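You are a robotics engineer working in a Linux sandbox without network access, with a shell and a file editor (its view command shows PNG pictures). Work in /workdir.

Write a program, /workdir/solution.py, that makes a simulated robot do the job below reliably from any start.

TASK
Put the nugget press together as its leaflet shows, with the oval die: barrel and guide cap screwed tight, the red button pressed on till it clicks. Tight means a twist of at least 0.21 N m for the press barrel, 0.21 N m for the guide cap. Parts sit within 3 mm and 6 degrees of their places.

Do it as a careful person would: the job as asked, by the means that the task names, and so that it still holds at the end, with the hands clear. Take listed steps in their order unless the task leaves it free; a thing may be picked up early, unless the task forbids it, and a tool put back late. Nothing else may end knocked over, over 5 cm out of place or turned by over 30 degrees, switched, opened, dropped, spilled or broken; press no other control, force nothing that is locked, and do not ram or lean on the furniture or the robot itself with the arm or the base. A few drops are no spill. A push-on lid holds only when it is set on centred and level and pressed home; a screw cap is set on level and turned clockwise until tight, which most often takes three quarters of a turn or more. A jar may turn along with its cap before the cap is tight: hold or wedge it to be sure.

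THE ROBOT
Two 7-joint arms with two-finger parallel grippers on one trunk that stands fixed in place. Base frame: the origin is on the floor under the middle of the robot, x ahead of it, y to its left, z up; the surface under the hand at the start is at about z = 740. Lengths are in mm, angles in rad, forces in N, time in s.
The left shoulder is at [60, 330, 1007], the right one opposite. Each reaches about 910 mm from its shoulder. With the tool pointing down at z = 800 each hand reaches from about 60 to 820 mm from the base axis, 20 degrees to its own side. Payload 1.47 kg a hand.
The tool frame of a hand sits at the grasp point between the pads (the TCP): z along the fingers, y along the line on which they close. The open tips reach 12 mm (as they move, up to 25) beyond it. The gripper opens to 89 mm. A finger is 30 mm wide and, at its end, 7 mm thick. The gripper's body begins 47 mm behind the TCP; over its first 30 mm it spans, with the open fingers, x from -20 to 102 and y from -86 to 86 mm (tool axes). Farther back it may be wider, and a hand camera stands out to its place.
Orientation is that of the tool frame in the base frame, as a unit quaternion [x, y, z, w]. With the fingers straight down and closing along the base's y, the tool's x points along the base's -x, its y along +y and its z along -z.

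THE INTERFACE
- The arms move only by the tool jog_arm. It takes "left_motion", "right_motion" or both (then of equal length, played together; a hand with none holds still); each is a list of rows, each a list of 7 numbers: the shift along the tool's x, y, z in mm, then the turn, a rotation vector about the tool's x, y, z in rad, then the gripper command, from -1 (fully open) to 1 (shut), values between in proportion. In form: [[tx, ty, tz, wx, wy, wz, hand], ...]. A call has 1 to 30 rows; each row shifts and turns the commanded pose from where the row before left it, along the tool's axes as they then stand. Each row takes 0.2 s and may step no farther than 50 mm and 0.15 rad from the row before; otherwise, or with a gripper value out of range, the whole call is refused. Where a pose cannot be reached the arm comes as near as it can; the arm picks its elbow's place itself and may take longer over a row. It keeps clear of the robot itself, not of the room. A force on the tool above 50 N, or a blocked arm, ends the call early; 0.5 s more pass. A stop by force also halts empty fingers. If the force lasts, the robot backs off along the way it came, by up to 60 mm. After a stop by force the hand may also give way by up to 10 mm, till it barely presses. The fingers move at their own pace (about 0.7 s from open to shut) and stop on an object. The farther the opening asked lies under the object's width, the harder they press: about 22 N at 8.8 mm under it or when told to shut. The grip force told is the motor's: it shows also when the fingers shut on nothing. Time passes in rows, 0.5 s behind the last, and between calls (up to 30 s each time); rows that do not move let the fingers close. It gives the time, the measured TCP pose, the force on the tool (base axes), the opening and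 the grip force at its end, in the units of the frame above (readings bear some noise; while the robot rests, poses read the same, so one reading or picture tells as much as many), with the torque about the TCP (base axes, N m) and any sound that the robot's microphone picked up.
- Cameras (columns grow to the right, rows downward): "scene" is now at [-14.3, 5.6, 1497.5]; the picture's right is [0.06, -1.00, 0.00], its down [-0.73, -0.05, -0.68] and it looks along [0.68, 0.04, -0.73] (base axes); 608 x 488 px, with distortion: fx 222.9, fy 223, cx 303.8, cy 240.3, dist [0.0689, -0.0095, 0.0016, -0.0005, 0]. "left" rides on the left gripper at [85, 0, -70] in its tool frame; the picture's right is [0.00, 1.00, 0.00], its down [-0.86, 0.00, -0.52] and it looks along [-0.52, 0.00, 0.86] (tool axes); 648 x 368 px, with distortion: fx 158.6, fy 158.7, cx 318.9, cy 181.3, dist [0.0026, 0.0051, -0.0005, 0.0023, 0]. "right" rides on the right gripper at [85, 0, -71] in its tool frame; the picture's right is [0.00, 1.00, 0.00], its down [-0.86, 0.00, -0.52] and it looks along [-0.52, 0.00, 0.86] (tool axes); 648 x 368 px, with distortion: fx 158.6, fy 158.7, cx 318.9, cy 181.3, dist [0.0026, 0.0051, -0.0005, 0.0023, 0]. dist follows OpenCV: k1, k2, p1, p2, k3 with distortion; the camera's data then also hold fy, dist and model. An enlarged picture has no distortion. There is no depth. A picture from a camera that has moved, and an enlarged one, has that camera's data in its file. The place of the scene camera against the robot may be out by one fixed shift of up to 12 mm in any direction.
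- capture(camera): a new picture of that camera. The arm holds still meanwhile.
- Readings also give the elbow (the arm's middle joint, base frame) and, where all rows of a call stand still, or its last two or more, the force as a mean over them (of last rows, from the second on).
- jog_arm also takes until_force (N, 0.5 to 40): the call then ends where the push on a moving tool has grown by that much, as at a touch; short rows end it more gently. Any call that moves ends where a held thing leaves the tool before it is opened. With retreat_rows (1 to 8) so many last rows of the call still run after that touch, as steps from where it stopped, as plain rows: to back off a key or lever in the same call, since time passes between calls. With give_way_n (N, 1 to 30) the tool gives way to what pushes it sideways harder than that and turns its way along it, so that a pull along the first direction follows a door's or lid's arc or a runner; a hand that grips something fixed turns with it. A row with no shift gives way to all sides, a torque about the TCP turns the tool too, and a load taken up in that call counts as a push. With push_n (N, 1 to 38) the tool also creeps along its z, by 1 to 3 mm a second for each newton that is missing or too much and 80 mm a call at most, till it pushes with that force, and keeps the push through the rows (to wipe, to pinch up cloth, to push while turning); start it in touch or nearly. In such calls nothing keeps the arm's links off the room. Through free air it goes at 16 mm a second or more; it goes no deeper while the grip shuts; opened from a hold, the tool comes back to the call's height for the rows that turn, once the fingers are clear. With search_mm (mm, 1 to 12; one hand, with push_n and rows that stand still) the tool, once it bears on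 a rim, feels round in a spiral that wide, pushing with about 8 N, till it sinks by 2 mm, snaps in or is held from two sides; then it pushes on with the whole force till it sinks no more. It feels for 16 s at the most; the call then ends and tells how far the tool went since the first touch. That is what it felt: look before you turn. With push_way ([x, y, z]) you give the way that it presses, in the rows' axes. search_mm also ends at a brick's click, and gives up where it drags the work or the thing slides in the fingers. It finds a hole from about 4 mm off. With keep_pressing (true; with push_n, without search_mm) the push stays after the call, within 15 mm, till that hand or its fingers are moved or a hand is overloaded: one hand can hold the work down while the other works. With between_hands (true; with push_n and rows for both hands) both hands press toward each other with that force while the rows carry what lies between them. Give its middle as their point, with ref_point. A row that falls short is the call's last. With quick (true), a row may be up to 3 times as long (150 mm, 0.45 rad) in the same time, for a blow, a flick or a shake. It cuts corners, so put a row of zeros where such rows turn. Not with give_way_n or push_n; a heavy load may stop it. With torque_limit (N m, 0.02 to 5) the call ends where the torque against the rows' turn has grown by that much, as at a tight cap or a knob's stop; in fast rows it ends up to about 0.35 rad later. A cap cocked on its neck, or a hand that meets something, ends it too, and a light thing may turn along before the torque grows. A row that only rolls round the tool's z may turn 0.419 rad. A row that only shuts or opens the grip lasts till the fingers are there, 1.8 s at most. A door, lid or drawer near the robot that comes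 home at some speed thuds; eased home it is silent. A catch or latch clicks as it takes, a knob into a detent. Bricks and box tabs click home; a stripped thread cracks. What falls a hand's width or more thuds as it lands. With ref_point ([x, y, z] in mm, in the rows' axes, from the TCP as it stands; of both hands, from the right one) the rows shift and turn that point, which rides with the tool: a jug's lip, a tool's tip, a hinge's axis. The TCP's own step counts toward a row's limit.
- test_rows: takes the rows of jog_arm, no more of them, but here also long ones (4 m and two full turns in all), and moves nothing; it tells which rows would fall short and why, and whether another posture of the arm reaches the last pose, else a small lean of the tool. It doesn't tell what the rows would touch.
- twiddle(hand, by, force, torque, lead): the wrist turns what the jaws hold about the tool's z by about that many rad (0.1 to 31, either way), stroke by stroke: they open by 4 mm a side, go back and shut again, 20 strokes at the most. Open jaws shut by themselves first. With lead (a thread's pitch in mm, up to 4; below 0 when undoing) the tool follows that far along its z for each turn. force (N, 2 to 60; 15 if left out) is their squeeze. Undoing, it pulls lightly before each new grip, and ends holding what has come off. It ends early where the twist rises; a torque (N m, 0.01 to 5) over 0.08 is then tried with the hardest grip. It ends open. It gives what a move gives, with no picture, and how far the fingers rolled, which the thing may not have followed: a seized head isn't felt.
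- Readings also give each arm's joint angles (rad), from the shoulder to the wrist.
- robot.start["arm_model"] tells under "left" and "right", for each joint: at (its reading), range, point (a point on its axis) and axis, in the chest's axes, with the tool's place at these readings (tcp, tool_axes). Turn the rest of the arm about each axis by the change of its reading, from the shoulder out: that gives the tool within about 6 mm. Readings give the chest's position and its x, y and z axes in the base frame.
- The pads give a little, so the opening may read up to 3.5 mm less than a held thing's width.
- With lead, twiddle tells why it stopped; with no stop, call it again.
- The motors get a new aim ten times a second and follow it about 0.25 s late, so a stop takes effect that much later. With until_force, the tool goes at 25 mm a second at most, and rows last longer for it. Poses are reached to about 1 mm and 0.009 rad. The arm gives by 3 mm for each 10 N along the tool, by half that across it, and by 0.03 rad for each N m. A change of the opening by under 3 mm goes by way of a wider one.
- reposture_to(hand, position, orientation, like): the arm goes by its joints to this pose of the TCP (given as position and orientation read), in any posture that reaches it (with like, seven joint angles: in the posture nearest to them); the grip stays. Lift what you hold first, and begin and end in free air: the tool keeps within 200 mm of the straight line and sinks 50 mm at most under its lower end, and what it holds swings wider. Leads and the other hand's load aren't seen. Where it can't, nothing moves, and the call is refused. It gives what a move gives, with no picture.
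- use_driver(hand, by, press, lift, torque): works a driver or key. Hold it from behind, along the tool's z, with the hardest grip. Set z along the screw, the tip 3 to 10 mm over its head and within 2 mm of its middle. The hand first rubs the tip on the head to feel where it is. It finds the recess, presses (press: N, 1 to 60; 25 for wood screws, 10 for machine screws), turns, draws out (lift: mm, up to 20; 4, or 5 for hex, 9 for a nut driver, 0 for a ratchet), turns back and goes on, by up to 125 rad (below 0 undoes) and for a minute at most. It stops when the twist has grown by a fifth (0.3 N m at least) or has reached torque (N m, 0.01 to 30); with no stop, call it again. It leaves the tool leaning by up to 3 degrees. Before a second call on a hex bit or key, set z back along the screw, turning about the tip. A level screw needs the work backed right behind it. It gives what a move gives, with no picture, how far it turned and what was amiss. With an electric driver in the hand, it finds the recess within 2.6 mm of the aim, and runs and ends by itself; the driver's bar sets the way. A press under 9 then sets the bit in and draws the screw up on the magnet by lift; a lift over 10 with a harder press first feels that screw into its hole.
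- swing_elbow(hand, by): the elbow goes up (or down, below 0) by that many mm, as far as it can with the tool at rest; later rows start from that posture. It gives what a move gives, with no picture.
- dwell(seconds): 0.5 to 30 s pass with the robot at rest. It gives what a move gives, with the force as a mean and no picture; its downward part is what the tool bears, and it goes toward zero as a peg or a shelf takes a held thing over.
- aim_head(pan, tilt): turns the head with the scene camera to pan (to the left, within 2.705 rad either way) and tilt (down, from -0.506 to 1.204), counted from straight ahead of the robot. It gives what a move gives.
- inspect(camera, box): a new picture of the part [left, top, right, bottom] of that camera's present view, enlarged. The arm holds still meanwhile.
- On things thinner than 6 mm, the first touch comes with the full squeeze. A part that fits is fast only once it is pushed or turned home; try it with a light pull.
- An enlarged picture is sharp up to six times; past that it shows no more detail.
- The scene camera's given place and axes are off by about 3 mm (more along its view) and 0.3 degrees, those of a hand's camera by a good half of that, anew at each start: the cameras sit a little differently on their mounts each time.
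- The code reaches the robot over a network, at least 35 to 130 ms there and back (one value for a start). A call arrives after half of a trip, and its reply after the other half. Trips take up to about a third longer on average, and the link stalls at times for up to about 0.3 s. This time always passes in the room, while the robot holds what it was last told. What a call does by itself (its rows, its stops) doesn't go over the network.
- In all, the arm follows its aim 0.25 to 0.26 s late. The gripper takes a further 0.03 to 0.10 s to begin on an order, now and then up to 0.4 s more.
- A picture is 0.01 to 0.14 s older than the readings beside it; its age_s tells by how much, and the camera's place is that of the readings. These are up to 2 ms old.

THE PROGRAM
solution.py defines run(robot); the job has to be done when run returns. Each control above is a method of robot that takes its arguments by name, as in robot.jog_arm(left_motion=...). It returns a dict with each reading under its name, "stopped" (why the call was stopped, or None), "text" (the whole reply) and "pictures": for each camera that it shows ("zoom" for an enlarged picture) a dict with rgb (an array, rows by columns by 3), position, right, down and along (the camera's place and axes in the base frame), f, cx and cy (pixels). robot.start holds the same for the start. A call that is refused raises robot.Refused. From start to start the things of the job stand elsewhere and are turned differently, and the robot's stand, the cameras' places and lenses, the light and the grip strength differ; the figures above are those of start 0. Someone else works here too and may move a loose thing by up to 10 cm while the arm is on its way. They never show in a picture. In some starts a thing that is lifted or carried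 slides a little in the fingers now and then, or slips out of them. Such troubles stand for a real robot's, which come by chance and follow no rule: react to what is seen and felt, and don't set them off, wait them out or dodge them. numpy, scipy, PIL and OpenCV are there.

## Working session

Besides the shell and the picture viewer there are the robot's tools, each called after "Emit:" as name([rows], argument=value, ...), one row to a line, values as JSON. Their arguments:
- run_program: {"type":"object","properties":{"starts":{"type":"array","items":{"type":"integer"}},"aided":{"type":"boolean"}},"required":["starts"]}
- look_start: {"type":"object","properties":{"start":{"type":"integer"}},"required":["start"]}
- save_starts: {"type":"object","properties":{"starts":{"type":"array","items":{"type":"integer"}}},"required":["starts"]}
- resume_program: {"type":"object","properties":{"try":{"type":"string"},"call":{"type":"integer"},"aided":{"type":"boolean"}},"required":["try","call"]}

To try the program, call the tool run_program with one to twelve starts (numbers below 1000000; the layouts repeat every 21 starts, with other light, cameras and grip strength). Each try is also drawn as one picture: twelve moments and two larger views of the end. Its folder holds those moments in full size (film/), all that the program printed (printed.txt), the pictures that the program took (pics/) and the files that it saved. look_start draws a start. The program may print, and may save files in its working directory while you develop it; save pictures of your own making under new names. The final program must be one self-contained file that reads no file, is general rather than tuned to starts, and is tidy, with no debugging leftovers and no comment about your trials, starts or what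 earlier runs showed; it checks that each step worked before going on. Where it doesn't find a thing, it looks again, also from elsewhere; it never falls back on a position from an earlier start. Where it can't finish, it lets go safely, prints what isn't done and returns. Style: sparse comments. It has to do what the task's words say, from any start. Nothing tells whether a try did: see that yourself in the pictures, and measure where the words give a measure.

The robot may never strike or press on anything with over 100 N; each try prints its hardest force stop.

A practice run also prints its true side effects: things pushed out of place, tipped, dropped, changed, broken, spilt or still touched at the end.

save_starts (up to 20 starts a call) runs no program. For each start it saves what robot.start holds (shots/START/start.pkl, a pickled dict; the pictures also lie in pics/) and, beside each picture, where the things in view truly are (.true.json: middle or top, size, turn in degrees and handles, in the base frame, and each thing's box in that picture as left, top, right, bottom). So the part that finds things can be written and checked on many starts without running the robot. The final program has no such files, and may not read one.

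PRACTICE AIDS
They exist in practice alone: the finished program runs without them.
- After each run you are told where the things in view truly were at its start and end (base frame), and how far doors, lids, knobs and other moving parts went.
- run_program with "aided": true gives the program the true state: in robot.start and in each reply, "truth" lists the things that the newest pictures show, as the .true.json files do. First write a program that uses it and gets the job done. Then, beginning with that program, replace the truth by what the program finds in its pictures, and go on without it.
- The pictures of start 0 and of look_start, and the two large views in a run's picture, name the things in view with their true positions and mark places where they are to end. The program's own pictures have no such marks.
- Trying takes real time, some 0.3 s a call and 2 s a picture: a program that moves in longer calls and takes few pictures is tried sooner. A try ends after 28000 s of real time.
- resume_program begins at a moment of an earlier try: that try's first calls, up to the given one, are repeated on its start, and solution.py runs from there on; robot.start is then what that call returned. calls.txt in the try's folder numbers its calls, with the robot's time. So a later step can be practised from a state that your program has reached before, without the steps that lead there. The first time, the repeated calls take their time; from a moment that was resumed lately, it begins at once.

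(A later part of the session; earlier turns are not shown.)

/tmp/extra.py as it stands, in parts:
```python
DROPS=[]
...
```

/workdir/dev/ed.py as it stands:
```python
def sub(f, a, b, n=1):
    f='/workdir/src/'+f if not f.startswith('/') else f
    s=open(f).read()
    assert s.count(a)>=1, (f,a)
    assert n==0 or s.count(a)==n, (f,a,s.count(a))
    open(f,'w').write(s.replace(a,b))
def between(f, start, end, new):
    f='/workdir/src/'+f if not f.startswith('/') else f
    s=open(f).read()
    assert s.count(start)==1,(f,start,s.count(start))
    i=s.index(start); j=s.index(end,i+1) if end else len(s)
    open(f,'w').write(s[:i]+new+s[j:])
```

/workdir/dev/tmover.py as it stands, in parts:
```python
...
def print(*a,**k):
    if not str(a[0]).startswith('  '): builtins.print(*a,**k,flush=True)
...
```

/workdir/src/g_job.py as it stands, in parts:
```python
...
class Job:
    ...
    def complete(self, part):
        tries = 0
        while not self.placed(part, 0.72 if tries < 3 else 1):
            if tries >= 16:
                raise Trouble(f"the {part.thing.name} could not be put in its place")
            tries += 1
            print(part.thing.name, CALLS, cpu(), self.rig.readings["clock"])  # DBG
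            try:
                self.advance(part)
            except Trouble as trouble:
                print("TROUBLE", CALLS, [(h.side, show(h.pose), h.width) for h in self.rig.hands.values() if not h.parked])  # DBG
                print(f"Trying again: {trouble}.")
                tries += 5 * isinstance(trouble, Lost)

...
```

Emit:
resume_program(try="033_start111", call=418, aided=true)

```text
start 111: the program ran to its end; ended at 778 s after 34 calls; force stops 0; side effects: none; picture: runs/034_start111/film.png
truly, at the start (base frame, mm): catch pan middle [669.0, -102.0, 751.0], turned -91.0 degrees; oval die middle [593.0, 189.0, 758.0], turned -77.0 degrees; press piston middle [708.0, 250.0, 801.0], turned 151.0 degrees; portion sleeve middle [608.0, 117.0, 747.0], turned -167.0 degrees; press handle middle [736.0, -231.0, 747.0], turned 168.0 degrees; press barrel middle [734.0, 161.0, 773.0], turned 78.0 degrees; guide cap middle [525.0, -3.0, 753.0], turned 159.0 degrees; handle button middle [757.0, -131.0, 748.0], turned -54.0 degrees; die board middle [598.0, 232.0, 747.0], turned -97.0 degrees; noodle die middle [603.0, 274.0, 758.0], turned -97.0 degrees; party box cover middle [628.0, -372.0, 757.0], turned 0.0 degrees
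truly, at the end (base frame, mm): catch pan middle [711.0, 30.0, 765.0], turned -90.0 degrees; oval die middle [723.0, 31.0, 793.0], turned -92.0 degrees; press piston middle [723.0, 30.0, 857.0], turned 150.0 degrees; portion sleeve middle [608.0, 117.0, 747.0], turned -167.0 degrees; press handle middle [736.0, -231.0, 747.0], turned 168.0 degrees; press barrel middle [723.0, 30.0, 830.0], turned 111.0 degrees; guide cap middle [723.0, 30.0, 867.0], turned -147.0 degrees; handle button middle [757.0, -131.0, 748.0], turned -54.0 degrees; nugget press stand middle [713.0, 30.0, 772.0], turned -90.0 degrees; nugget press leaflet middle [896.0, 31.0, 873.0], turned -88.0 degrees; charcoal cartridge middle [588.0, 630.0, 761.0], turned -90.0 degrees; die board middle [598.0, 232.0, 747.0], turned -97.0 degrees; oil filter pot middle [723.0, 525.0, 790.0], turned -90.0 degrees; noodle die middle [603.0, 274.0, 758.0], turned -97.0 degrees; enamel pot cover middle [598.0, 440.0, 761.0], turned -90.0 degrees; filter bowl middle [723.0, 697.0, 772.0], turned -90.0 degrees
```

```bash
cd /workdir && cat runs/034*/log.txt | cut -c1-120
```

```text
hand right [723.6  31.  880.5  45.1 144.6] 80.3
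gripped 61.8 26.7 [ 4.  3. -1.]
  undo 1.5 0.9 [  4.   6. -40.] [1.4 1.  1. ]
  undo 3.0 3.0 [  2.   6. -33.] [2.7 2.2 0.5]
  undo 4.5 4.3 [ 19.  23. -37.] [2.5 1.8 0.6]
  undo 6.0 6.1 [ 27.  29. -38.] [0.3 0.8 0.9]
  undo 7.5 7.8 [ 24.  27. -29.] [-0.7  0.  -0.3]
  undo 9.0 8.7 [ 26.  33. -34.] [0.6 0.6 0. ]
  undo 10.5 10.4 [ 31.  44. -28.] [-0.5  0.8 -0.6]
  undo 12.0 12.0 [ 22.  35. -24.] [3.3 2.2 0.9]
  undo 13.5 13.7 [  4.   3. -26.] [0.4 2.3 2.4]
  undo 15.0 15.2 [  8.   9. -21.] [-0.3  0.8  1.6]
  undo 16.5 16.4 [ -1.   7. -25.] [-0.1  1.8  3.8]
  undo 18.0 18.1 [ -7.   5. -19.] [-1.8  0.7  4. ]
  undo 19.5 19.5 [ -4.   5. -23.] [-1.   0.2  4.4]
  undo 21.0 21.0 [  0. -17. -15.] [-1.7 -0.4  4. ]
  undo 22.5 22.5 [ -4.   9. -15.] [0.8 1.1 4.6]
  undo 24.0 24.1 [ 1.  9. -7.] [-0.8  0.5  4.2]
  undo 25.5 25.7 [ 5.  9. -9.] [-1.1  0.   4.2]
  undo 27.0 26.9 [-4.  3. -3.] [-2.1  0.1  5.9]
  undo 28.5 28.4 [ -2. -12.  -1.] [-1.8 -0.6  5.3]
  undo 30.0 30.2 [-3. -9. -5.] [-2.8 -0.6  6.1]
  undo 31.5 31.3 [-7.  7. -1.] [-2.  -0.4  6.8]
  undo 33.0 33.0 [ 9. 17. -6.] [-2.  -0.4  6.4]
  undo 34.5 34.5 [-1. 14. -9.] [1.5 2.6 6.3]
  undo 36.0 36.4 [-3. 15. -1.] [-2.6 -0.4  7.6]
  undo 37.5 37.3 [-5. 10. -6.] [0.2 1.1 6.6]
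  undo 39.0 38.9 [ 5. -8. -8.] [-0.9  0.5  6.7]
  undo 40.5 40.5 [ 0.  1. -4.] [0.4 2.  7.3]
  undo 42.0 41.9 [ 6.  9. -6.] [-1.5 -0.2  9.1]
  undo 43.5 43.6 [  4. -16.  -6.] [-1.5 -0.8  7.3]
  undo 45.0 44.9 [-2. -2. -4.] [2.4 1.  6.7]
```

```bash
cd /workdir && cat > /tmp/e4.py <<'EOF'
import sys; sys.path.insert(0, 'dev')
from ed import *
sub('g_job.py', '''        except Trouble as trouble:
            print(f"Stopped: {trouble}.")''', '''        except Exception as trouble:
            print(f"Stopped: {trouble}.")
            print(__import__("traceback").format_exc())  # DBG''')
EOF
python /tmp/e4.py; cat > dev/x_rand.py <<'EOF'

_run3 = run
def run(robot):
    rng = np.random.default_rng(int(abs(sum(robot.start['left_contact_force']) * 1000 + sum(robot.start['left_position']) * 10)))
    DROPS.extend((name, round(rng.uniform(LOW, 1), 2)) for name in WHICH)
    print('   drops', DROPS)
    _run3(robot)
EOF
cat > /tmp/x_w.py <<'EOF'

LOW, WHICH = 0.3, ('pan', 'die', 'barrel', 'piston', 'cap', 'sleeve', 'handle', 'button')
EOF
python dev/mk.py drop dev/x_rand.py /tmp/x_w.py
```

```text
1940 solution.py
```

Emit:
run_program(starts=[115,116,119,120,121,123,124], aided=true)

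```text
start 115: the program ran to its end; ended at 2244 s after 1028 calls; force stops 0; side effects: none; picture: runs/035_start115/film.png
truly, at the start (base frame, mm): catch pan middle [683.0, -111.0, 751.0], turned -76.0 degrees; oval die middle [593.0, 129.0, 758.0], turned -70.0 degrees; press piston middle [758.0, 252.0, 801.0], turned -105.0 degrees; portion sleeve middle [543.0, -20.0, 747.0], turned 150.0 degrees; press handle middle [694.0, -196.0, 747.0], turned 4.0 degrees; press barrel middle [688.0, 171.0, 773.0], turned -95.0 degrees; guide cap middle [565.0, -89.0, 753.0], turned -106.0 degrees; handle button middle [815.0, -231.0, 748.0], turned -177.0 degrees; party box cover middle [628.0, -372.0, 757.0], turned 0.0 degrees; noodle die middle [592.0, 215.0, 758.0], turned -90.0 degrees; gold divider middle [568.0, -507.0, 768.0], turned -90.0 degrees; die board middle [592.0, 172.0, 747.0], turned -90.0 degrees; gold divider middle [568.0, -537.0, 768.0], turned -90.0 degrees
truly, at the end (base frame, mm): catch pan middle [710.0, 30.0, 765.0], turned -90.0 degrees; oval die middle [723.0, 30.0, 793.0], turned -90.0 degrees; press piston middle [541.0, 40.0, 745.0], turned 90.0 degrees; portion sleeve middle [543.0, -12.0, 747.0], turned 129.0 degrees; press handle middle [694.0, -196.0, 747.0], turned 4.0 degrees; press barrel middle [723.0, 30.0, 829.0], turned -11.0 degrees; guide cap middle [563.0, -89.0, 753.0], turned -106.0 degrees; handle button middle [815.0, -231.0, 748.0], turned -177.0 degrees; gold divider middle [568.0, -537.0, 768.0], turned -90.0 degrees; gold divider middle [568.0, -507.0, 768.0], turned -90.0 degrees; charcoal cartridge middle [588.0, 630.0, 761.0], turned -90.0 degrees; divider holder middle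 [568.0, -522.0, 749.0], turned -90.0 degrees; oil filter pot middle [723.0, 525.0, 790.0], turned -90.0 degrees; enamel pot cover middle [598.0, 440.0, 761.0], turned -90.0 degrees; filter bowl middle [723.0, 697.0, 772.0], turned -90.0 degrees; roll rack middle [730.0, -660.0, 749.0], turned 0.0 degrees
Trying again: the catch pan slipped from the fingers (test).
Trying again: the oval die slipped from the fingers (test).
Trying again: the barrel slipped from the fingers (test).
Trying again: the piston slipped from the fingers (test).
Trying again: the piston is nowhere to be seen.
Stopped: the piston could not be put in its place.
Not in place: piston, guide cap, sleeve, handle, button.

start 116: the program ran to its end; ended at 2385 s after 1030 calls; force stops 0; side effects: none; picture: runs/035_start116/film.png
truly, at the start (base frame, mm): catch pan middle [723.0, -107.0, 751.0], turned -81.0 degrees; oval die middle [600.0, 163.0, 758.0], turned -56.0 degrees; press piston middle [725.0, 249.0, 801.0], turned -165.0 degrees; portion sleeve middle [758.0, 145.0, 747.0], turned -21.0 degrees; press handle middle [713.0, -203.0, 747.0], turned 2.0 degrees; press barrel middle [575.0, 36.0, 773.0], turned 81.0 degrees; guide cap middle [590.0, -121.0, 753.0], turned -77.0 degrees; handle button middle [613.0, -233.0, 748.0], turned -116.0 degrees; noodle die middle [579.0, 246.0, 758.0], turned -76.0 degrees; die board middle [590.0, 204.0, 747.0], turned -76.0 degrees; nugget press stand middle [713.0, 30.0, 772.0], turned -90.0 degrees; party box cover middle [628.0, -372.0, 757.0], turned 0.0 degrees; enamel pot cover middle [598.0, 440.0, 761.0], turned -90.0 degrees
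truly, at the end (base frame, mm): catch pan middle [710.0, 29.0, 765.0], turned -90.0 degrees; oval die middle [723.0, 31.0, 793.0], turned -89.0 degrees; press piston middle [725.0, 249.0, 801.0], turned -165.0 degrees; portion sleeve middle [758.0, 145.0, 747.0], turned -21.0 degrees; press handle middle [713.0, -203.0, 747.0], turned 2.0 degrees; press barrel middle [771.0, 207.0, 769.0], turned 23.0 degrees; guide cap middle [589.0, -121.0, 753.0], turned -77.0 degrees; handle button middle [613.0, -233.0, 748.0], turned -116.0 degrees; gold divider middle [568.0, -537.0, 768.0], turned -90.0 degrees; gold divider middle [568.0, -507.0, 768.0], turned -90.0 degrees; charcoal cartridge middle [588.0, 630.0, 761.0], turned -90.0 degrees; divider holder middle [568.0, -522.0, 749.0], turned -90.0 degrees; oil filter pot middle [723.0, 525.0, 790.0], turned -90.0 degrees; enamel pot cover middle [591.0, 445.0, 761.0], turned -93.0 degrees; filter bowl middle [723.0, 697.0, 772.0], turned -90.0 degrees; roll rack middle [730.0, -660.0, 749.0], turned 0.0 degrees
Trying again: the catch pan slipped from the fingers (test).
Trying again: the catch pan is not where it was.
Trying again: the oval die slipped from the fingers (test).
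Trying again: the barrel slipped from the fingers (test).
Trying again: the fingers missed the barrel.
Trying again: the fingers met something on their way to the barrel.
Trying again: the fingers missed the barrel.
Trying again: the barrel is not where it was.
Trying again: the fingers missed the barrel.
Trying again: the fingers missed the barrel.
Trying again: the fingers missed the barrel.
Trying again: the fingers missed the barrel.
Trying again: the fingers missed the barrel.
Trying again: the fingers missed the barrel.
Trying again: the fingers missed the barrel.
Trying again: the fingers missed the barrel.
Trying again: the fingers missed the barrel.
Trying again: the fingers missed the barrel.
Trying again: the fingers missed the barrel.
Stopped: the barrel could not be put in its place.
Not in place: barrel, piston, guide cap, sleeve, handle, button.

start 119: the program ran to its end; ended at 1788 s after 1071 calls; force stops 0; side effects: none; picture: runs/035_start119/film.png
truly, at the start (base frame, mm): catch pan middle [719.0, -212.0, 751.0], turned -89.0 degrees; oval die middle [629.0, 55.0, 758.0], turned -72.0 degrees; press piston middle [728.0, 87.0, 801.0], turned -55.0 degrees; portion sleeve middle [636.0, -220.0, 747.0], turned -75.0 degrees; press handle middle [722.0, -306.0, 747.0], turned -163.0 degrees; press barrel middle [582.0, -80.0, 773.0], turned -126.0 degrees; guide cap middle [553.0, -181.0, 753.0], turned -135.0 degrees; handle button middle [542.0, -267.0, 748.0], turned -162.0 degrees; noodle die middle [633.0, 141.0, 758.0], turned -92.0 degrees; die board middle [631.0, 98.0, 747.0], turned -92.0 degrees; party box cover middle [628.0, -472.0, 757.0], turned 0.0 degrees; nugget press stand middle [713.0,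 -70.0, 772.0], turned -90.0 degrees; enamel pot cover middle [598.0, 340.0, 761.0], turned -90.0 degrees; gold divider middle [568.0, -607.0, 768.0], turned -90.0 degrees; gauze strainer middle [726.0, 262.0, 752.0], turned -90.0 degrees
truly, at the end (base frame, mm): catch pan middle [711.0, -72.0, 765.0], turned -90.0 degrees; oval die middle [723.0, -70.0, 793.0], turned -92.0 degrees; press piston middle [723.0, -70.0, 857.0], turned -50.0 degrees; portion sleeve middle [724.0, -70.0, 886.0], turned -141.0 degrees; press handle middle [723.0, -70.0, 900.0], turned -91.0 degrees; press barrel middle [723.0, -70.0, 829.0], turned -34.0 degrees; guide cap middle [723.0, -70.0, 866.0], turned -73.0 degrees; handle button middle [723.0, -70.0, 916.0], turned -85.0 degrees; gold divider middle [568.0, -607.0, 768.0], turned -90.0 degrees; gold divider middle [568.0, -637.0, 768.0], turned -90.0 degrees; divider holder middle [568.0, -622.0, 749.0], turned -90.0 degrees; charcoal cartridge middle [588.0, 530.0, 761.0], turned -90.0 degrees; filter bowl middle [723.0, 597.0, 772.0], turned -90.0 degrees; party box cover middle [628.0, -472.0, 757.0], turned 0.0 degrees; oil filter pot middle [723.0, 425.0, 790.0], turned -90.0 degrees; roll rack middle [730.0, -760.0, 749.0], turned 0.0 degrees
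Trying again: the catch pan slipped from the fingers (test).
Trying again: the oval die slipped from the fingers (test).
Trying again: the barrel slipped from the fingers (test).
Trying again: the piston slipped from the fingers (test).
Trying again: the guide cap slipped from the fingers (test).
Trying again: the sleeve slipped from the fingers (test).
Trying again: the sleeve is not where it was.
Trying again: the handle slipped from the fingers (test).
Trying again: the button slipped from the fingers (test).
The press is put together.

start 120: the program ran to its end; ended at 1678 s after 742 calls; force stops 0; side effects: press cap on the floor; picture: runs/035_start120/film.png
truly, at the start (base frame, mm): catch pan middle [730.0, -128.0, 751.0], turned -88.0 degrees; oval die middle [595.0, 180.0, 758.0], turned -60.0 degrees; press piston middle [728.0, 243.0, 801.0], turned -119.0 degrees; portion sleeve middle [643.0, -154.0, 747.0], turned 56.0 degrees; press handle middle [724.0, -203.0, 747.0], turned -174.0 degrees; press barrel middle [738.0, 157.0, 773.0], turned -75.0 degrees; guide cap middle [571.0, -2.0, 753.0], turned 34.0 degrees; handle button middle [549.0, -199.0, 748.0], turned -10.0 degrees; noodle die middle [580.0, 265.0, 758.0], turned -80.0 degrees; die board middle [588.0, 222.0, 747.0], turned -80.0 degrees; party box cover middle [628.0, -372.0, 757.0], turned 0.0 degrees; enamel pot cover middle [598.0, 440.0, 761.0], turned -90.0 degrees; nugget press stand middle [713.0, 30.0, 772.0], turned -90.0 degrees; gold divider middle [568.0, -507.0, 768.0], turned -90.0 degrees; gauze strainer middle [726.0, 362.0, 752.0], turned -90.0 degrees
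truly, at the end (base frame, mm): catch pan middle [710.0, 31.0, 765.0], turned -90.0 degrees; oval die middle [722.0, 31.0, 793.0], turned -88.0 degrees; press piston middle [723.0, 31.0, 857.0], turned -164.0 degrees; portion sleeve middle [643.0, -154.0, 747.0], turned 56.0 degrees; press handle middle [724.0, -203.0, 747.0], turned -174.0 degrees; press barrel middle [723.0, 30.0, 829.0], turned -99.0 degrees; guide cap middle [666.0, -168.0, 13.0], turned -5.0 degrees; handle button middle [549.0, -199.0, 748.0], turned -10.0 degrees; gold divider middle [568.0, -537.0, 768.0], turned -90.0 degrees; gold divider middle [568.0, -507.0, 768.0], turned -90.0 degrees; charcoal cartridge middle [588.0, 630.0, 761.0], turned -90.0 degrees; divider holder middle [568.0, -522.0, 749.0], turned -90.0 degrees; oil filter pot middle [723.0, 525.0, 790.0], turned -90.0 degrees; enamel pot cover middle [598.0, 440.0, 761.0], turned -90.0 degrees; filter bowl middle [723.0, 697.0, 772.0], turned -90.0 degrees; roll rack middle [730.0, -660.0, 749.0], turned 0.0 degrees
Trying again: the guide cap is not where it was.
Trying again: the catch pan slipped from the fingers (test).
Trying again: the oval die slipped from the fingers (test).
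Trying again: the barrel slipped from the fingers (test).
Trying again: the piston slipped from the fingers (test).
Trying again: the guide cap slipped from the fingers (test).
Trying again: the guide cap is nowhere to be seen.
Trying again: the guide cap is nowhere to be seen.
Trying again: the guide cap is nowhere to be seen.
Stopped: the guide cap could not be put in its place.
Not in place: guide cap, sleeve, handle, button.

start 121: the program ran to its end; ended at 1447 s after 785 calls; force stops 0; side effects: none; picture: runs/035_start121/film.png
truly, at the start (base frame, mm): catch pan middle [706.0, -199.0, 751.0], turned -86.0 degrees; oval die middle [580.0, 62.0, 758.0], turned -72.0 degrees; press piston middle [713.0, 128.0, 801.0], turned -98.0 degrees; portion sleeve middle [605.0, -92.0, 747.0], turned 33.0 degrees; press handle middle [711.0, -282.0, 747.0], turned -3.0 degrees; press barrel middle [539.0, -61.0, 773.0], turned -79.0 degrees; guide cap middle [581.0, -173.0, 753.0], turned -101.0 degrees; handle button middle [623.0, -281.0, 748.0], turned 88.0 degrees; noodle die middle [584.0, 148.0, 758.0], turned -92.0 degrees; die board middle [582.0, 105.0, 747.0], turned -92.0 degrees; enamel pot cover middle [598.0, 340.0, 761.0], turned -90.0 degrees; nugget press stand middle [713.0, -70.0, 772.0], turned -90.0 degrees; gauze strainer middle [726.0, 262.0, 752.0], turned -90.0 degrees
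truly, at the end (base frame, mm): catch pan middle [710.0, -70.0, 765.0], turned -90.0 degrees; oval die middle [722.0, -70.0, 793.0], turned -90.0 degrees; press piston middle [723.0, -70.0, 857.0], turned -103.0 degrees; portion sleeve middle [632.0, -75.0, 749.0], turned -25.0 degrees; press handle middle [711.0, -282.0, 747.0], turned -3.0 degrees; press barrel middle [723.0, -70.0, 829.0], turned -97.0 degrees; guide cap middle [723.0, -70.0, 866.0], turned -79.0 degrees; handle button middle [623.0, -281.0, 748.0], turned 88.0 degrees; gold divider middle [568.0, -607.0, 768.0], turned -90.0 degrees; gold divider middle [568.0, -637.0, 768.0], turned -90.0 degrees; divider holder middle [568.0, -622.0, 749.0], turned -90.0 degrees; charcoal cartridge middle [588.0, 530.0, 761.0], turned -90.0 degrees; party box cover middle [628.0, -472.0, 757.0], turned 0.0 degrees; filter bowl middle [723.0, 597.0, 772.0], turned -90.0 degrees; oil filter pot middle [723.0, 425.0, 790.0], turned -90.0 degrees; roll rack middle [730.0, -760.0, 749.0], turned 0.0 degrees
Trying again: the catch pan slipped from the fingers (test).
Trying again: the oval die slipped from the fingers (test).
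Trying again: the barrel slipped from the fingers (test).
Trying again: the piston slipped from the fingers (test).
Trying again: the guide cap slipped from the fingers (test).
Trying again: the sleeve slipped from the fingers (test).
Trying again: no hand can take the sleeve.
Trying again: no hand can take the sleeve.
Trying again: no hand can take the sleeve.
Stopped: the sleeve could not be put in its place.
Not in place: sleeve, handle, button.

start 123: the program ran to its end; ended at 1776 s after 900 calls; force stops 0; side effects: press sleeve on the floor; picture: runs/035_start123/film.png
truly, at the start (base frame, mm): catch pan middle [711.0, -95.0, 751.0], turned -97.0 degrees; oval die middle [565.0, 148.0, 758.0], turned -72.0 degrees; press piston middle [744.0, 256.0, 801.0], turned -84.0 degrees; portion sleeve middle [564.0, -53.0, 747.0], turned -112.0 degrees; press handle middle [724.0, -201.0, 747.0], turned -6.0 degrees; press barrel middle [721.0, 171.0, 773.0], turned -88.0 degrees; guide cap middle [575.0, -158.0, 753.0], turned -167.0 degrees; handle button middle [612.0, -49.0, 748.0], turned -114.0 degrees; party box cover middle [628.0, -372.0, 757.0], turned 0.0 degrees; noodle die middle [569.0, 234.0, 758.0], turned -92.0 degrees; die board middle [567.0, 191.0, 747.0], turned -92.0 degrees; gold divider middle [568.0, -507.0, 768.0], turned -90.0 degrees; gold divider middle [568.0, -537.0, 768.0], turned -90.0 degrees; divider holder middle [568.0, -522.0, 749.0], turned -90.0 degrees; enamel pot cover middle [598.0, 440.0, 761.0], turned -90.0 degrees; nugget press stand middle [713.0, 30.0, 772.0], turned -90.0 degrees
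truly, at the end (base frame, mm): catch pan middle [710.0, 31.0, 765.0], turned -90.0 degrees; oval die middle [722.0, 30.0, 793.0], turned -88.0 degrees; press piston middle [723.0, 30.0, 857.0], turned -115.0 degrees; portion sleeve middle [257.0, 108.0, 7.0], turned -103.0 degrees; press handle middle [724.0, -201.0, 747.0], turned -6.0 degrees; press barrel middle [723.0, 30.0, 829.0], turned -30.0 degrees; guide cap middle [723.0, 30.0, 866.0], turned 64.0 degrees; handle button middle [612.0, -48.0, 748.0], turned -114.0 degrees; gold divider middle [568.0, -537.0, 768.0], turned -90.0 degrees; gold divider middle [568.0, -507.0, 768.0], turned -90.0 degrees; charcoal cartridge middle [588.0, 630.0, 761.0], turned -90.0 degrees; divider holder middle [568.0, -522.0, 749.0], turned -90.0 degrees; oil filter pot middle [723.0, 525.0, 790.0], turned -90.0 degrees; enamel pot cover middle [598.0, 440.0, 761.0], turned -90.0 degrees; filter bowl middle [723.0, 697.0, 772.0], turned -90.0 degrees; roll rack middle [730.0, -660.0, 749.0], turned 0.0 degrees
Trying again: the catch pan slipped from the fingers (test).
Trying again: the oval die slipped from the fingers (test).
Trying again: the barrel slipped from the fingers (test).
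Trying again: the piston slipped from the fingers (test).
Trying again: the guide cap slipped from the fingers (test).
Trying again: the guide cap is not where it was.
Trying again: the sleeve slipped from the fingers (test).
Trying again: the sleeve is nowhere to be seen.
Trying again: the sleeve is nowhere to be seen.
Trying again: the sleeve is nowhere to be seen.
Stopped: the sleeve could not be put in its place.
Not in place: sleeve, handle, button.

start 124: the program ran to its end; ended at 3849 s after 1810 calls; force stops 0; side effects: none; picture: runs/035_start124/film.png
truly, at the start (base frame, mm): catch pan middle [678.0, -207.0, 751.0], turned -88.0 degrees; oval die middle [566.0, 68.0, 758.0], turned -69.0 degrees; press piston middle [694.0, 158.0, 801.0], turned -91.0 degrees; portion sleeve middle [559.0, -67.0, 747.0], turned 13.0 degrees; press handle middle [664.0, -277.0, 747.0], turned -180.0 degrees; press barrel middle [719.0, 49.0, 773.0], turned -86.0 degrees; guide cap middle [553.0, -152.0, 753.0], turned 145.0 degrees; handle button middle [565.0, -259.0, 748.0], turned 13.0 degrees; noodle die middle [564.0, 154.0, 758.0], turned -89.0 degrees; die board middle [565.0, 111.0, 747.0], turned -89.0 degrees; enamel pot cover middle [598.0, 340.0, 761.0], turned -90.0 degrees; nugget press stand middle [713.0, -70.0, 772.0], turned -90.0 degrees; party box cover middle [628.0, -472.0, 757.0], turned 0.0 degrees; gauze strainer middle [726.0, 262.0, 752.0], turned -90.0 degrees
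truly, at the end (base frame, mm): catch pan middle [710.0, -71.0, 765.0], turned -89.0 degrees; oval die middle [723.0, -70.0, 793.0], turned 95.0 degrees; press piston middle [723.0, -70.0, 857.0], turned -177.0 degrees; portion sleeve middle [723.0, -70.0, 886.0], turned -16.0 degrees; press handle middle [723.0, -70.0, 900.0], turned -90.0 degrees; press barrel middle [723.0, -70.0, 829.0], turned 176.0 degrees; guide cap middle [723.0, -70.0, 866.0], turned 176.0 degrees; handle button middle [723.0, -70.0, 916.0], turned 11.0 degrees; gold divider middle [568.0, -607.0, 768.0], turned -90.0 degrees; gold divider middle [568.0, -637.0, 768.0], turned -90.0 degrees; divider holder middle [568.0, -622.0, 749.0], turned -90.0 degrees; charcoal cartridge middle [588.0, 530.0, 761.0], turned -90.0 degrees; filter bowl middle [723.0, 597.0, 772.0], turned -90.0 degrees; party box cover middle [628.0, -472.0, 757.0], turned 0.0 degrees; oil filter pot middle [721.0, 428.0, 790.0], turned -93.0 degrees; roll rack middle [730.0, -760.0, 749.0], turned 0.0 degrees
Trying again: the catch pan slipped from the fingers (test).
Trying again: the oval die slipped from the fingers (test).
Trying again: the oval die slipped from the fingers.
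Trying again: the oval die slipped from the fingers.
Trying again: the barrel slipped from the fingers (test).
Trying again: the piston slipped from the fingers (test).
Trying again: the fingers missed the piston.
Trying again: the fingers missed the piston.
Trying again: the fingers missed the piston.
Trying again: the fingers missed the piston.
Trying again: the fingers missed the piston.
Trying again: the fingers missed the piston.
Trying again: the piston is not where it was.
Trying again: the piston is nowhere to be seen.
Trying again: the guide cap slipped from the fingers (test).
Trying again: the sleeve slipped from the fingers (test).
Trying again: the handle slipped from the fingers (test).
Trying again: the button slipped from the fingers (test).
The press is put together.
```

```bash
cd /workdir; grep -h DROP runs/035*/log.txt | wc -l; f(){ awk "/DROP $2/{p=1} p" runs/035_start$1/log.txt | grep -v -E "no way|at grip" | head -$3 | cut -c1-250; }; echo "== 115"; f 115 piston 60
```

```text
40
== 115
   DROP piston [741.2 148.7 799.2   0.    0.1]
TROUBLE [528] [('left', array([736.4, 132.6, 942.4, -19.9, 150. ]), 0.2)]
Trying again: the piston slipped from the fingers (test).
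piston [528] cpu 269 mem 345 1028.1
  standing 0.3 [737.6 354.1 740.    0.1   0. ] cpu 273 mem 345
  suspects [(0.36, [708.0, 114.0, 797.0, 3.0, 69.0]), (0.35, [718.0, 116.0, 792.0, 36.0, 93.0]), (0.31, [748.0, 118.0, 766.0, 35.0, 99.0]), (0.3, [738.0, 354.0, 740.0, 0.0, 0.0]), (0.27, [732.0, 106.0, 783.0, 36.0, 99.0])] cpu 303 mem 345
      true press piston [774.0, 64.0, 760.0] 61.0 95 [728.0, 792.0]
  examine piston 0.26 [735.9 107.3 798.7  29.9  94.2] [546] cpu 338 mem 345
      true press piston [774.0, 64.0, 760.0] 61.0 95 [728.0, 792.0]
  examine piston 0.69 [746.3 117.4 765.7  29.2  94.7] [554] cpu 342 mem 345
      true press piston [774.0, 64.0, 760.0] 61.0 95 [728.0, 792.0]
  options 0 [] cpu 342 mem 345
  removals 264 2 [21.6, 21.6, 22.6, 22.6] cpu 346 mem 345
  plan piston left 48 az/lean [(-63, 45), (0, 40)] [482.3  40.1 766.1 180.  100. ] cpu 346 mem 345
  track piston 0.74 [746.1 117.6 765.7 117.1  94.7]
      true press piston [774.0, 64.0, 760.0] 61.0 95 [728.0, 792.0]
  track piston 0.66 [746.2 117.6 765.7 116.9  94.7]
      true press piston [774.0, 64.0, 760.0] 61.0 95 [728.0, 792.0]
  width 47.5 27.6 [-1.2 -0.6  0.4]
  lowered [481.9  39.2 762.9 179.8  99.7] [0.7 0.6 0.9]
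  set down [481.9  39.2 762.9 179.8  99.7] [0.7 0.6 0.9]
  examine piston 0.32 [481.7  43.  760.7 179.9  99. ] [587] cpu 358 mem 345
      true press piston [541.0, 41.0, 745.0] 91.0 90 [715.0, 774.0]
piston [587] cpu 358 mem 345 1181.1
  standing 0.28 [481.1  40.7 740.    0.    0. ] cpu 361 mem 345
  suspects [(0.62, [466.0, 40.0, 762.0, 93.0, 91.0]), (0.61, [466.0, 40.0, 762.0, 93.0, 91.0]), (0.38, [471.0, 41.0, 746.0, -1.0, 12.0]), (0.28, [481.0, 41.0, 740.0, 0.0, 0.0]), (0.27, [522.0, 42.0, 742.0, -3.0, 10.0])] cpu 374 mem 345
      true press piston [541.0, 41.0, 745.0] 91.0 90 [715.0, 774.0]
  examine piston 0.4 [478.9  40.4 742.9  96.1  91.2] [602] cpu 385 mem 345
      true press piston [541.0, 41.0, 745.0] 91.0 90 [715.0, 774.0]
  examine piston 0.34 [489.9  54.1 729.2   0.4  13.2] [610] cpu 395 mem 345
      true press piston [541.0, 41.0, 745.0] 91.0 90 [715.0, 774.0]
  examine piston 0.23 [498.4  41.  732.8  -3.9   6.3] [618] cpu 408 mem 345
      true press piston [541.0, 41.0, 745.0] 91.0 90 [715.0, 774.0]
  examine piston 0.35 [722.1  30.  795.6   0.1   0.6] [626] cpu 449 mem 345
      true press piston [541.0, 41.0, 745.0] 91.0 90 [715.0, 774.0]
  suspects left [(0.46, [585.0, 40.0, 775.0, 5.0, 103.0]), (0.36, [615.0, 67.0, 785.0, 7.0, 111.0]), (0.32, [764.0, 45.0, 817.0, 0.0, 65.0]), (0.31, [722.0, 34.0, 871.0, 180.0, 179.0]), (0.28, [712.0, 56.0, 914.0, -173.0, 163.0])] cpu 487 mem 345
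  examine piston 0.3 [596.8 205.  775.4  13.6 104.8] [638] cpu 510 mem 345
      true press piston [541.0, 41.0, 745.0] 91.0 90 [715.0, 774.0]
  examine piston 0.28 [604.7  88.1 764.5  -1.4 100. ] [646] cpu 534 mem 345
      true press piston [541.0, 41.0, 745.0] 91.0 90 [715.0, 774.0]
  suspects left [(0.59, [719.0, 27.0, 876.0, 173.0, 180.0]), (0.47, [612.0, 56.0, 782.0, 6.0, 105.0]), (0.34, [609.0, 93.0, 754.0, 3.0, 26.0]), (0.3, [583.0, 95.0, 753.0, 1.0, 30.0]), (0.26, [616.0, 107.0, 769.0, -133.0, 96.0])] cpu 567 mem 345
  examine piston 0.28 [722.4  30.6 795.6   0.1   0.3] [658] cpu 613 mem 345
      true press piston [541.0, 41.0, 745.0] 91.0 90 [715.0, 774.0]
  suspects right [(0.49, [577.0, 38.0, 771.0, 1.0, 94.0]), (0.34, [773.0, -11.0, 844.0, 130.0, 114.0]), (0.31, [699.0, 45.0, 919.0, -52.0, 171.0]), (0.3, [777.0, 97.0, 829.0, 152.0, 114.0]), (0.23, [605.0, 71.0, 761.0, -4.0, 91.0])] cpu 649 mem 345
  suspects right [(0.48, [720.0, 25.0, 876.0, -170.0, 175.0]), (0.44, [705.0, -4.0, 929.0, -180.0, 171.0]), (0.41, [771.0, -7.0, 826.0, 124.0, 106.0]), (0.34, [601.0, 202.0, 780.0, 2.0, 104.0]), (0.32, [583.0, 93.0, 759.0, -1.0, 25.0])] cpu 686 mem 3
  examine piston 0.29 [725.9  36.  843.7  -2.6  16.5] [677] cpu 718 mem 345
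      true press piston [541.0, 41.0, 745.0] 91.0 90 [715.0, 774.0]
  examine piston 0.29 [777.9   8.  814.9 124.4 102.1] [685] cpu 764 mem 345
      true press piston [541.0, 41.0, 745.0] 91.0 90 [715.0, 774.0]
TROUBLE [685] [('right', array([624. , -78.7, 903.3,  40.6, 135.2]), 79.7)]
Trying again: the piston is nowhere to be seen.
piston [685] cpu 764 mem 345 1608.1
  standing 0.3 [479.5  40.8 740.   -0.    0. ] cpu 768 mem 345
  suspects [(0.56, [468.0, 40.0, 760.0, 93.0, 91.0]), (0.56, [468.0, 40.0, 760.0, 93.0, 91.0]), (0.47, [468.0, 40.0, 760.0, -136.0, 91.0]), (0.46, [468.0, 40.0, 760.0, -136.0, 91.0]), (0.35, [471.0, 41.0, 746.0, -1.0, 13.0])] cpu 791 mem 345
      true press piston [541.0, 41.0, 745.0] 91.0 90 [715.0, 774.0]
  examine piston 0.48 [479.7  41.2 744.6  98.4  92.2] [700] cpu 807 mem 345
      true press piston [541.0, 41.0, 745.0] 91.0 90 [715.0, 774.0]
  options 0 [] cpu 807 mem 345
  removals 6 6 [14.7, 14.8, 15.2, 15.3, 15.4] cpu 808 mem 345
  plan piston left 48 az/lean [(1, -2), (0, -10)] [482.3  40.1 766.1 180.  100. ] cpu 808 mem 345
```

```bash
cd /workdir && f(){ awk "/DROP $2/{p=1} p" runs/035_start$1/log.txt | grep -v -E "no way|at grip" | head -$3 | cut -c1-250; }; echo "== 116"; f 116 barrel 50; echo "== 121"; f 121 sleeve 14; echo "== 120"; f 120 guide 3; echo "== 123"; f 123 sleeve 3
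```

```text
== 116
   DROP barrel [718.6  49.8 836.4  58.2   0. ]
TROUBLE [445] [('left', array([723.7,  31.1, 896.4,  20.2, 150.1]), 0.1)]
Trying again: the barrel slipped from the fingers (test).
barrel [445] cpu 187 mem 345 735.5
  standing 0.43 [685.3 341.6 740.   -0.    0. ] cpu 192 mem 345
  suspects [(0.43, [685.0, 342.0, 740.0, -0.0, 0.0]), (0.36, [745.0, 200.0, 754.0, -7.0, 45.0]), (0.3, [735.0, 202.0, 755.0, -6.0, 45.0]), (0.29, [730.0, 198.0, 810.0, -79.0, 145.0]), (0.27, [766.0, 179.0, 761.0, 20.0, 51.0])] cpu 222 mem 345
      true press barrel [771.0, 207.0, 769.0] 23.0 92 [733.0, 805.0]
  examine barrel 0.55 [712.1 351.3 728.9  -0.   14.2] [463] cpu 225 mem 345
      true press barrel [771.0, 207.0, 769.0] 23.0 92 [733.0, 805.0]
  options 369 [1.2, 1.3, 1.3] cpu 226 mem 345
  plan barrel left 55.5 az/lean [(5, 35), (10, 38)] [722.8  30.2 802.   20.    0. ] cpu 226 mem 345
  track barrel 0.51 [715.1 351.3 728.9  84.4  14.2]
      true press barrel [771.0, 207.0, 769.0] 23.0 92 [733.0, 805.0]
  track barrel 0.54 [722.2 355.8 728.9  86.4  14.2]
      true press barrel [771.0, 207.0, 769.0] 23.0 92 [733.0, 805.0]
  width 13.2 27.9 [ 0.1  0.6 -0.1]
TROUBLE [481] [('left', array([720. , 369.6, 785.5,  16.6, 142.3]), 13.2)]
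Trying again: the fingers missed the barrel.
barrel [481] cpu 228 mem 345 819.0
  standing 0.44 [692.7 351.4 740.    0.    0. ] cpu 234 mem 345
  suspects [(0.44, [693.0, 351.0, 740.0, 0.0, 0.0]), (0.38, [718.0, 351.0, 758.0, -5.0, 44.0]), (0.37, [778.0, 201.0, 805.0, -167.0, 135.0]), (0.36, [774.0, 200.0, 809.0, -167.0, 135.0]), (0.34, [730.0, 200.0, 760.0, -5.0, 45.0])] cpu 269 mem 345
      true press barrel [771.0, 207.0, 769.0] 23.0 92 [733.0, 805.0]
  examine barrel 0.47 [732.2 339.3 784.7  37.6 103.9] [499] cpu 291 mem 345
      true press barrel [771.0, 207.0, 769.0] 23.0 92 [733.0, 805.0]
  options 0 [] cpu 291 mem 345
  removals 1325 15 [8.8, 8.8, 8.9, 9.0, 9.0] cpu 296 mem 345
  plan barrel left 55.5 az/lean [(-61, 64), (-60, -30)] [545.7  65.3 744.6 120.   10. ] cpu 296 mem 345
  track barrel 0.47 [737.7 340.3 784.7 -61.1 103.9]
      true press barrel [771.0, 207.0, 769.0] 23.0 92 [733.0, 805.0]
TROUBLE [515] [('left', array([712.7, 385.5, 820.1, -60.7, 115.7]), 77.3)]
Trying again: the fingers met something on their way to the barrel.
barrel [515] cpu 297 mem 345 920.0
  standing 0.45 [692.7 351.3 740.    0.    0. ] cpu 301 mem 345
  suspects [(0.45, [693.0, 351.0, 740.0, 0.0, 0.0]), (0.43, [711.0, 380.0, 761.0, -19.0, 48.0]), (0.35, [669.0, 352.0, 805.0, 82.0, 133.0]), (0.34, [729.0, 200.0, 761.0, -5.0, 45.0]), (0.31, [705.0, 373.0, 764.0, -13.0, 47.0])] cpu 327 mem 345
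      true press barrel [771.0, 207.0, 769.0] 23.0 92 [733.0, 805.0]
  examine barrel 0.51 [717.1 362.7 728.8   3.3   8.4] [531] cpu 355 mem 345
      true press barrel [771.0, 207.0, 769.0] 23.0 92 [733.0, 805.0]
  options 387 [1.2, 1.3, 1.3] cpu 355 mem 345
  plan barrel left 55.5 az/lean [(20, 37), (20, 38)] [722.8  30.2 802.   30.    0. ] cpu 356 mem 345
  track barrel 0.49 [723.7 373.2 728.8  98.9   8.4]
      true press barrel [771.0, 207.0, 769.0] 23.0 92 [733.0, 805.0]
  track barrel 0.52 [727.2 369.7 728.8 100.3   8.4]
      true press barrel [771.0, 207.0, 769.0] 23.0 92 [733.0, 805.0]
  width 0.0 22.1 [ 0.6  0.9 -0.2]
TROUBLE [555] [('left', array([722.8, 376.7, 787.4,  27. , 142.4]), 0.0)]
Trying again: the fingers missed the barrel.
barrel [555] cpu 358 mem 345 1032.0
  standing 0.43 [677.  352.7 740.   -0.    0. ] cpu 363 mem 345
  suspects [(0.45, [662.0, 341.0, 811.0, -173.0, 150.0]), (0.45, [686.0, 368.0, 767.0, 84.0, 91.0]), (0.43, [677.0, 353.0, 740.0, -0.0, 0.0]), (0.42, [698.0, 375.0, 763.0, -18.0, 46.0]), (0.39, [713.0, 368.0, 764.0, -17.0, 61.0])] cpu 386 mem 345
      true press barrel [771.0, 207.0, 769.0] 23.0 92 [733.0, 805.0]
== 121
   DROP sleeve [640.3 -88.6 850.3  -0.    0. ]
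TROUBLE [734] [('left', array([656.9, -80.8, 911.1, -30.1, 145. ]), 0.0)]
Trying again: the sleeve slipped from the fingers (test).
sleeve [734] cpu 286 mem 343 1335.5
  standing 0.37 [626.8 -73.4 740.   -0.    0. ] cpu 288 mem 343
  suspects [(0.64, [627.0, -81.0, 749.0, -24.0, 88.0]), (0.57, [630.0, -67.0, 753.0, -28.0, 95.0]), (0.45, [642.0, -74.0, 748.0, -0.0, 90.0]), (0.4, [638.0, -76.0, 752.0, 76.0, 90.0]), (0.37, [627.0, -73.0, 740.0, -0.0, 0.0])] cpu 293 mem 343
      true portion sleeve [632.0, -75.0, 749.0] -25.0 90 [736.0, 762.0]
  examine sleeve 0.79 [629.  -81.1 749.2 -25.3  90.9] [752] cpu 295 mem 343
      true portion sleeve [632.0, -75.0, 749.0] -25.0 90 [736.0, 762.0]
  options 0 [] cpu 295 mem 343
  removals 69 0 [] cpu 295 mem 343
TROUBLE [755] []
Trying again: no hand can take the sleeve.
sleeve [755] cpu 295 mem 343 1378.7
== 120
   DROP guide cap [686.6  16.2 933.2   9.7   0. ]
   #609 heard thud
   #610 heard thud
== 123
   DROP sleeve [657.8  23.7 877.3   0.1   0. ]
   #781 heard thud
   #782 heard thud
```

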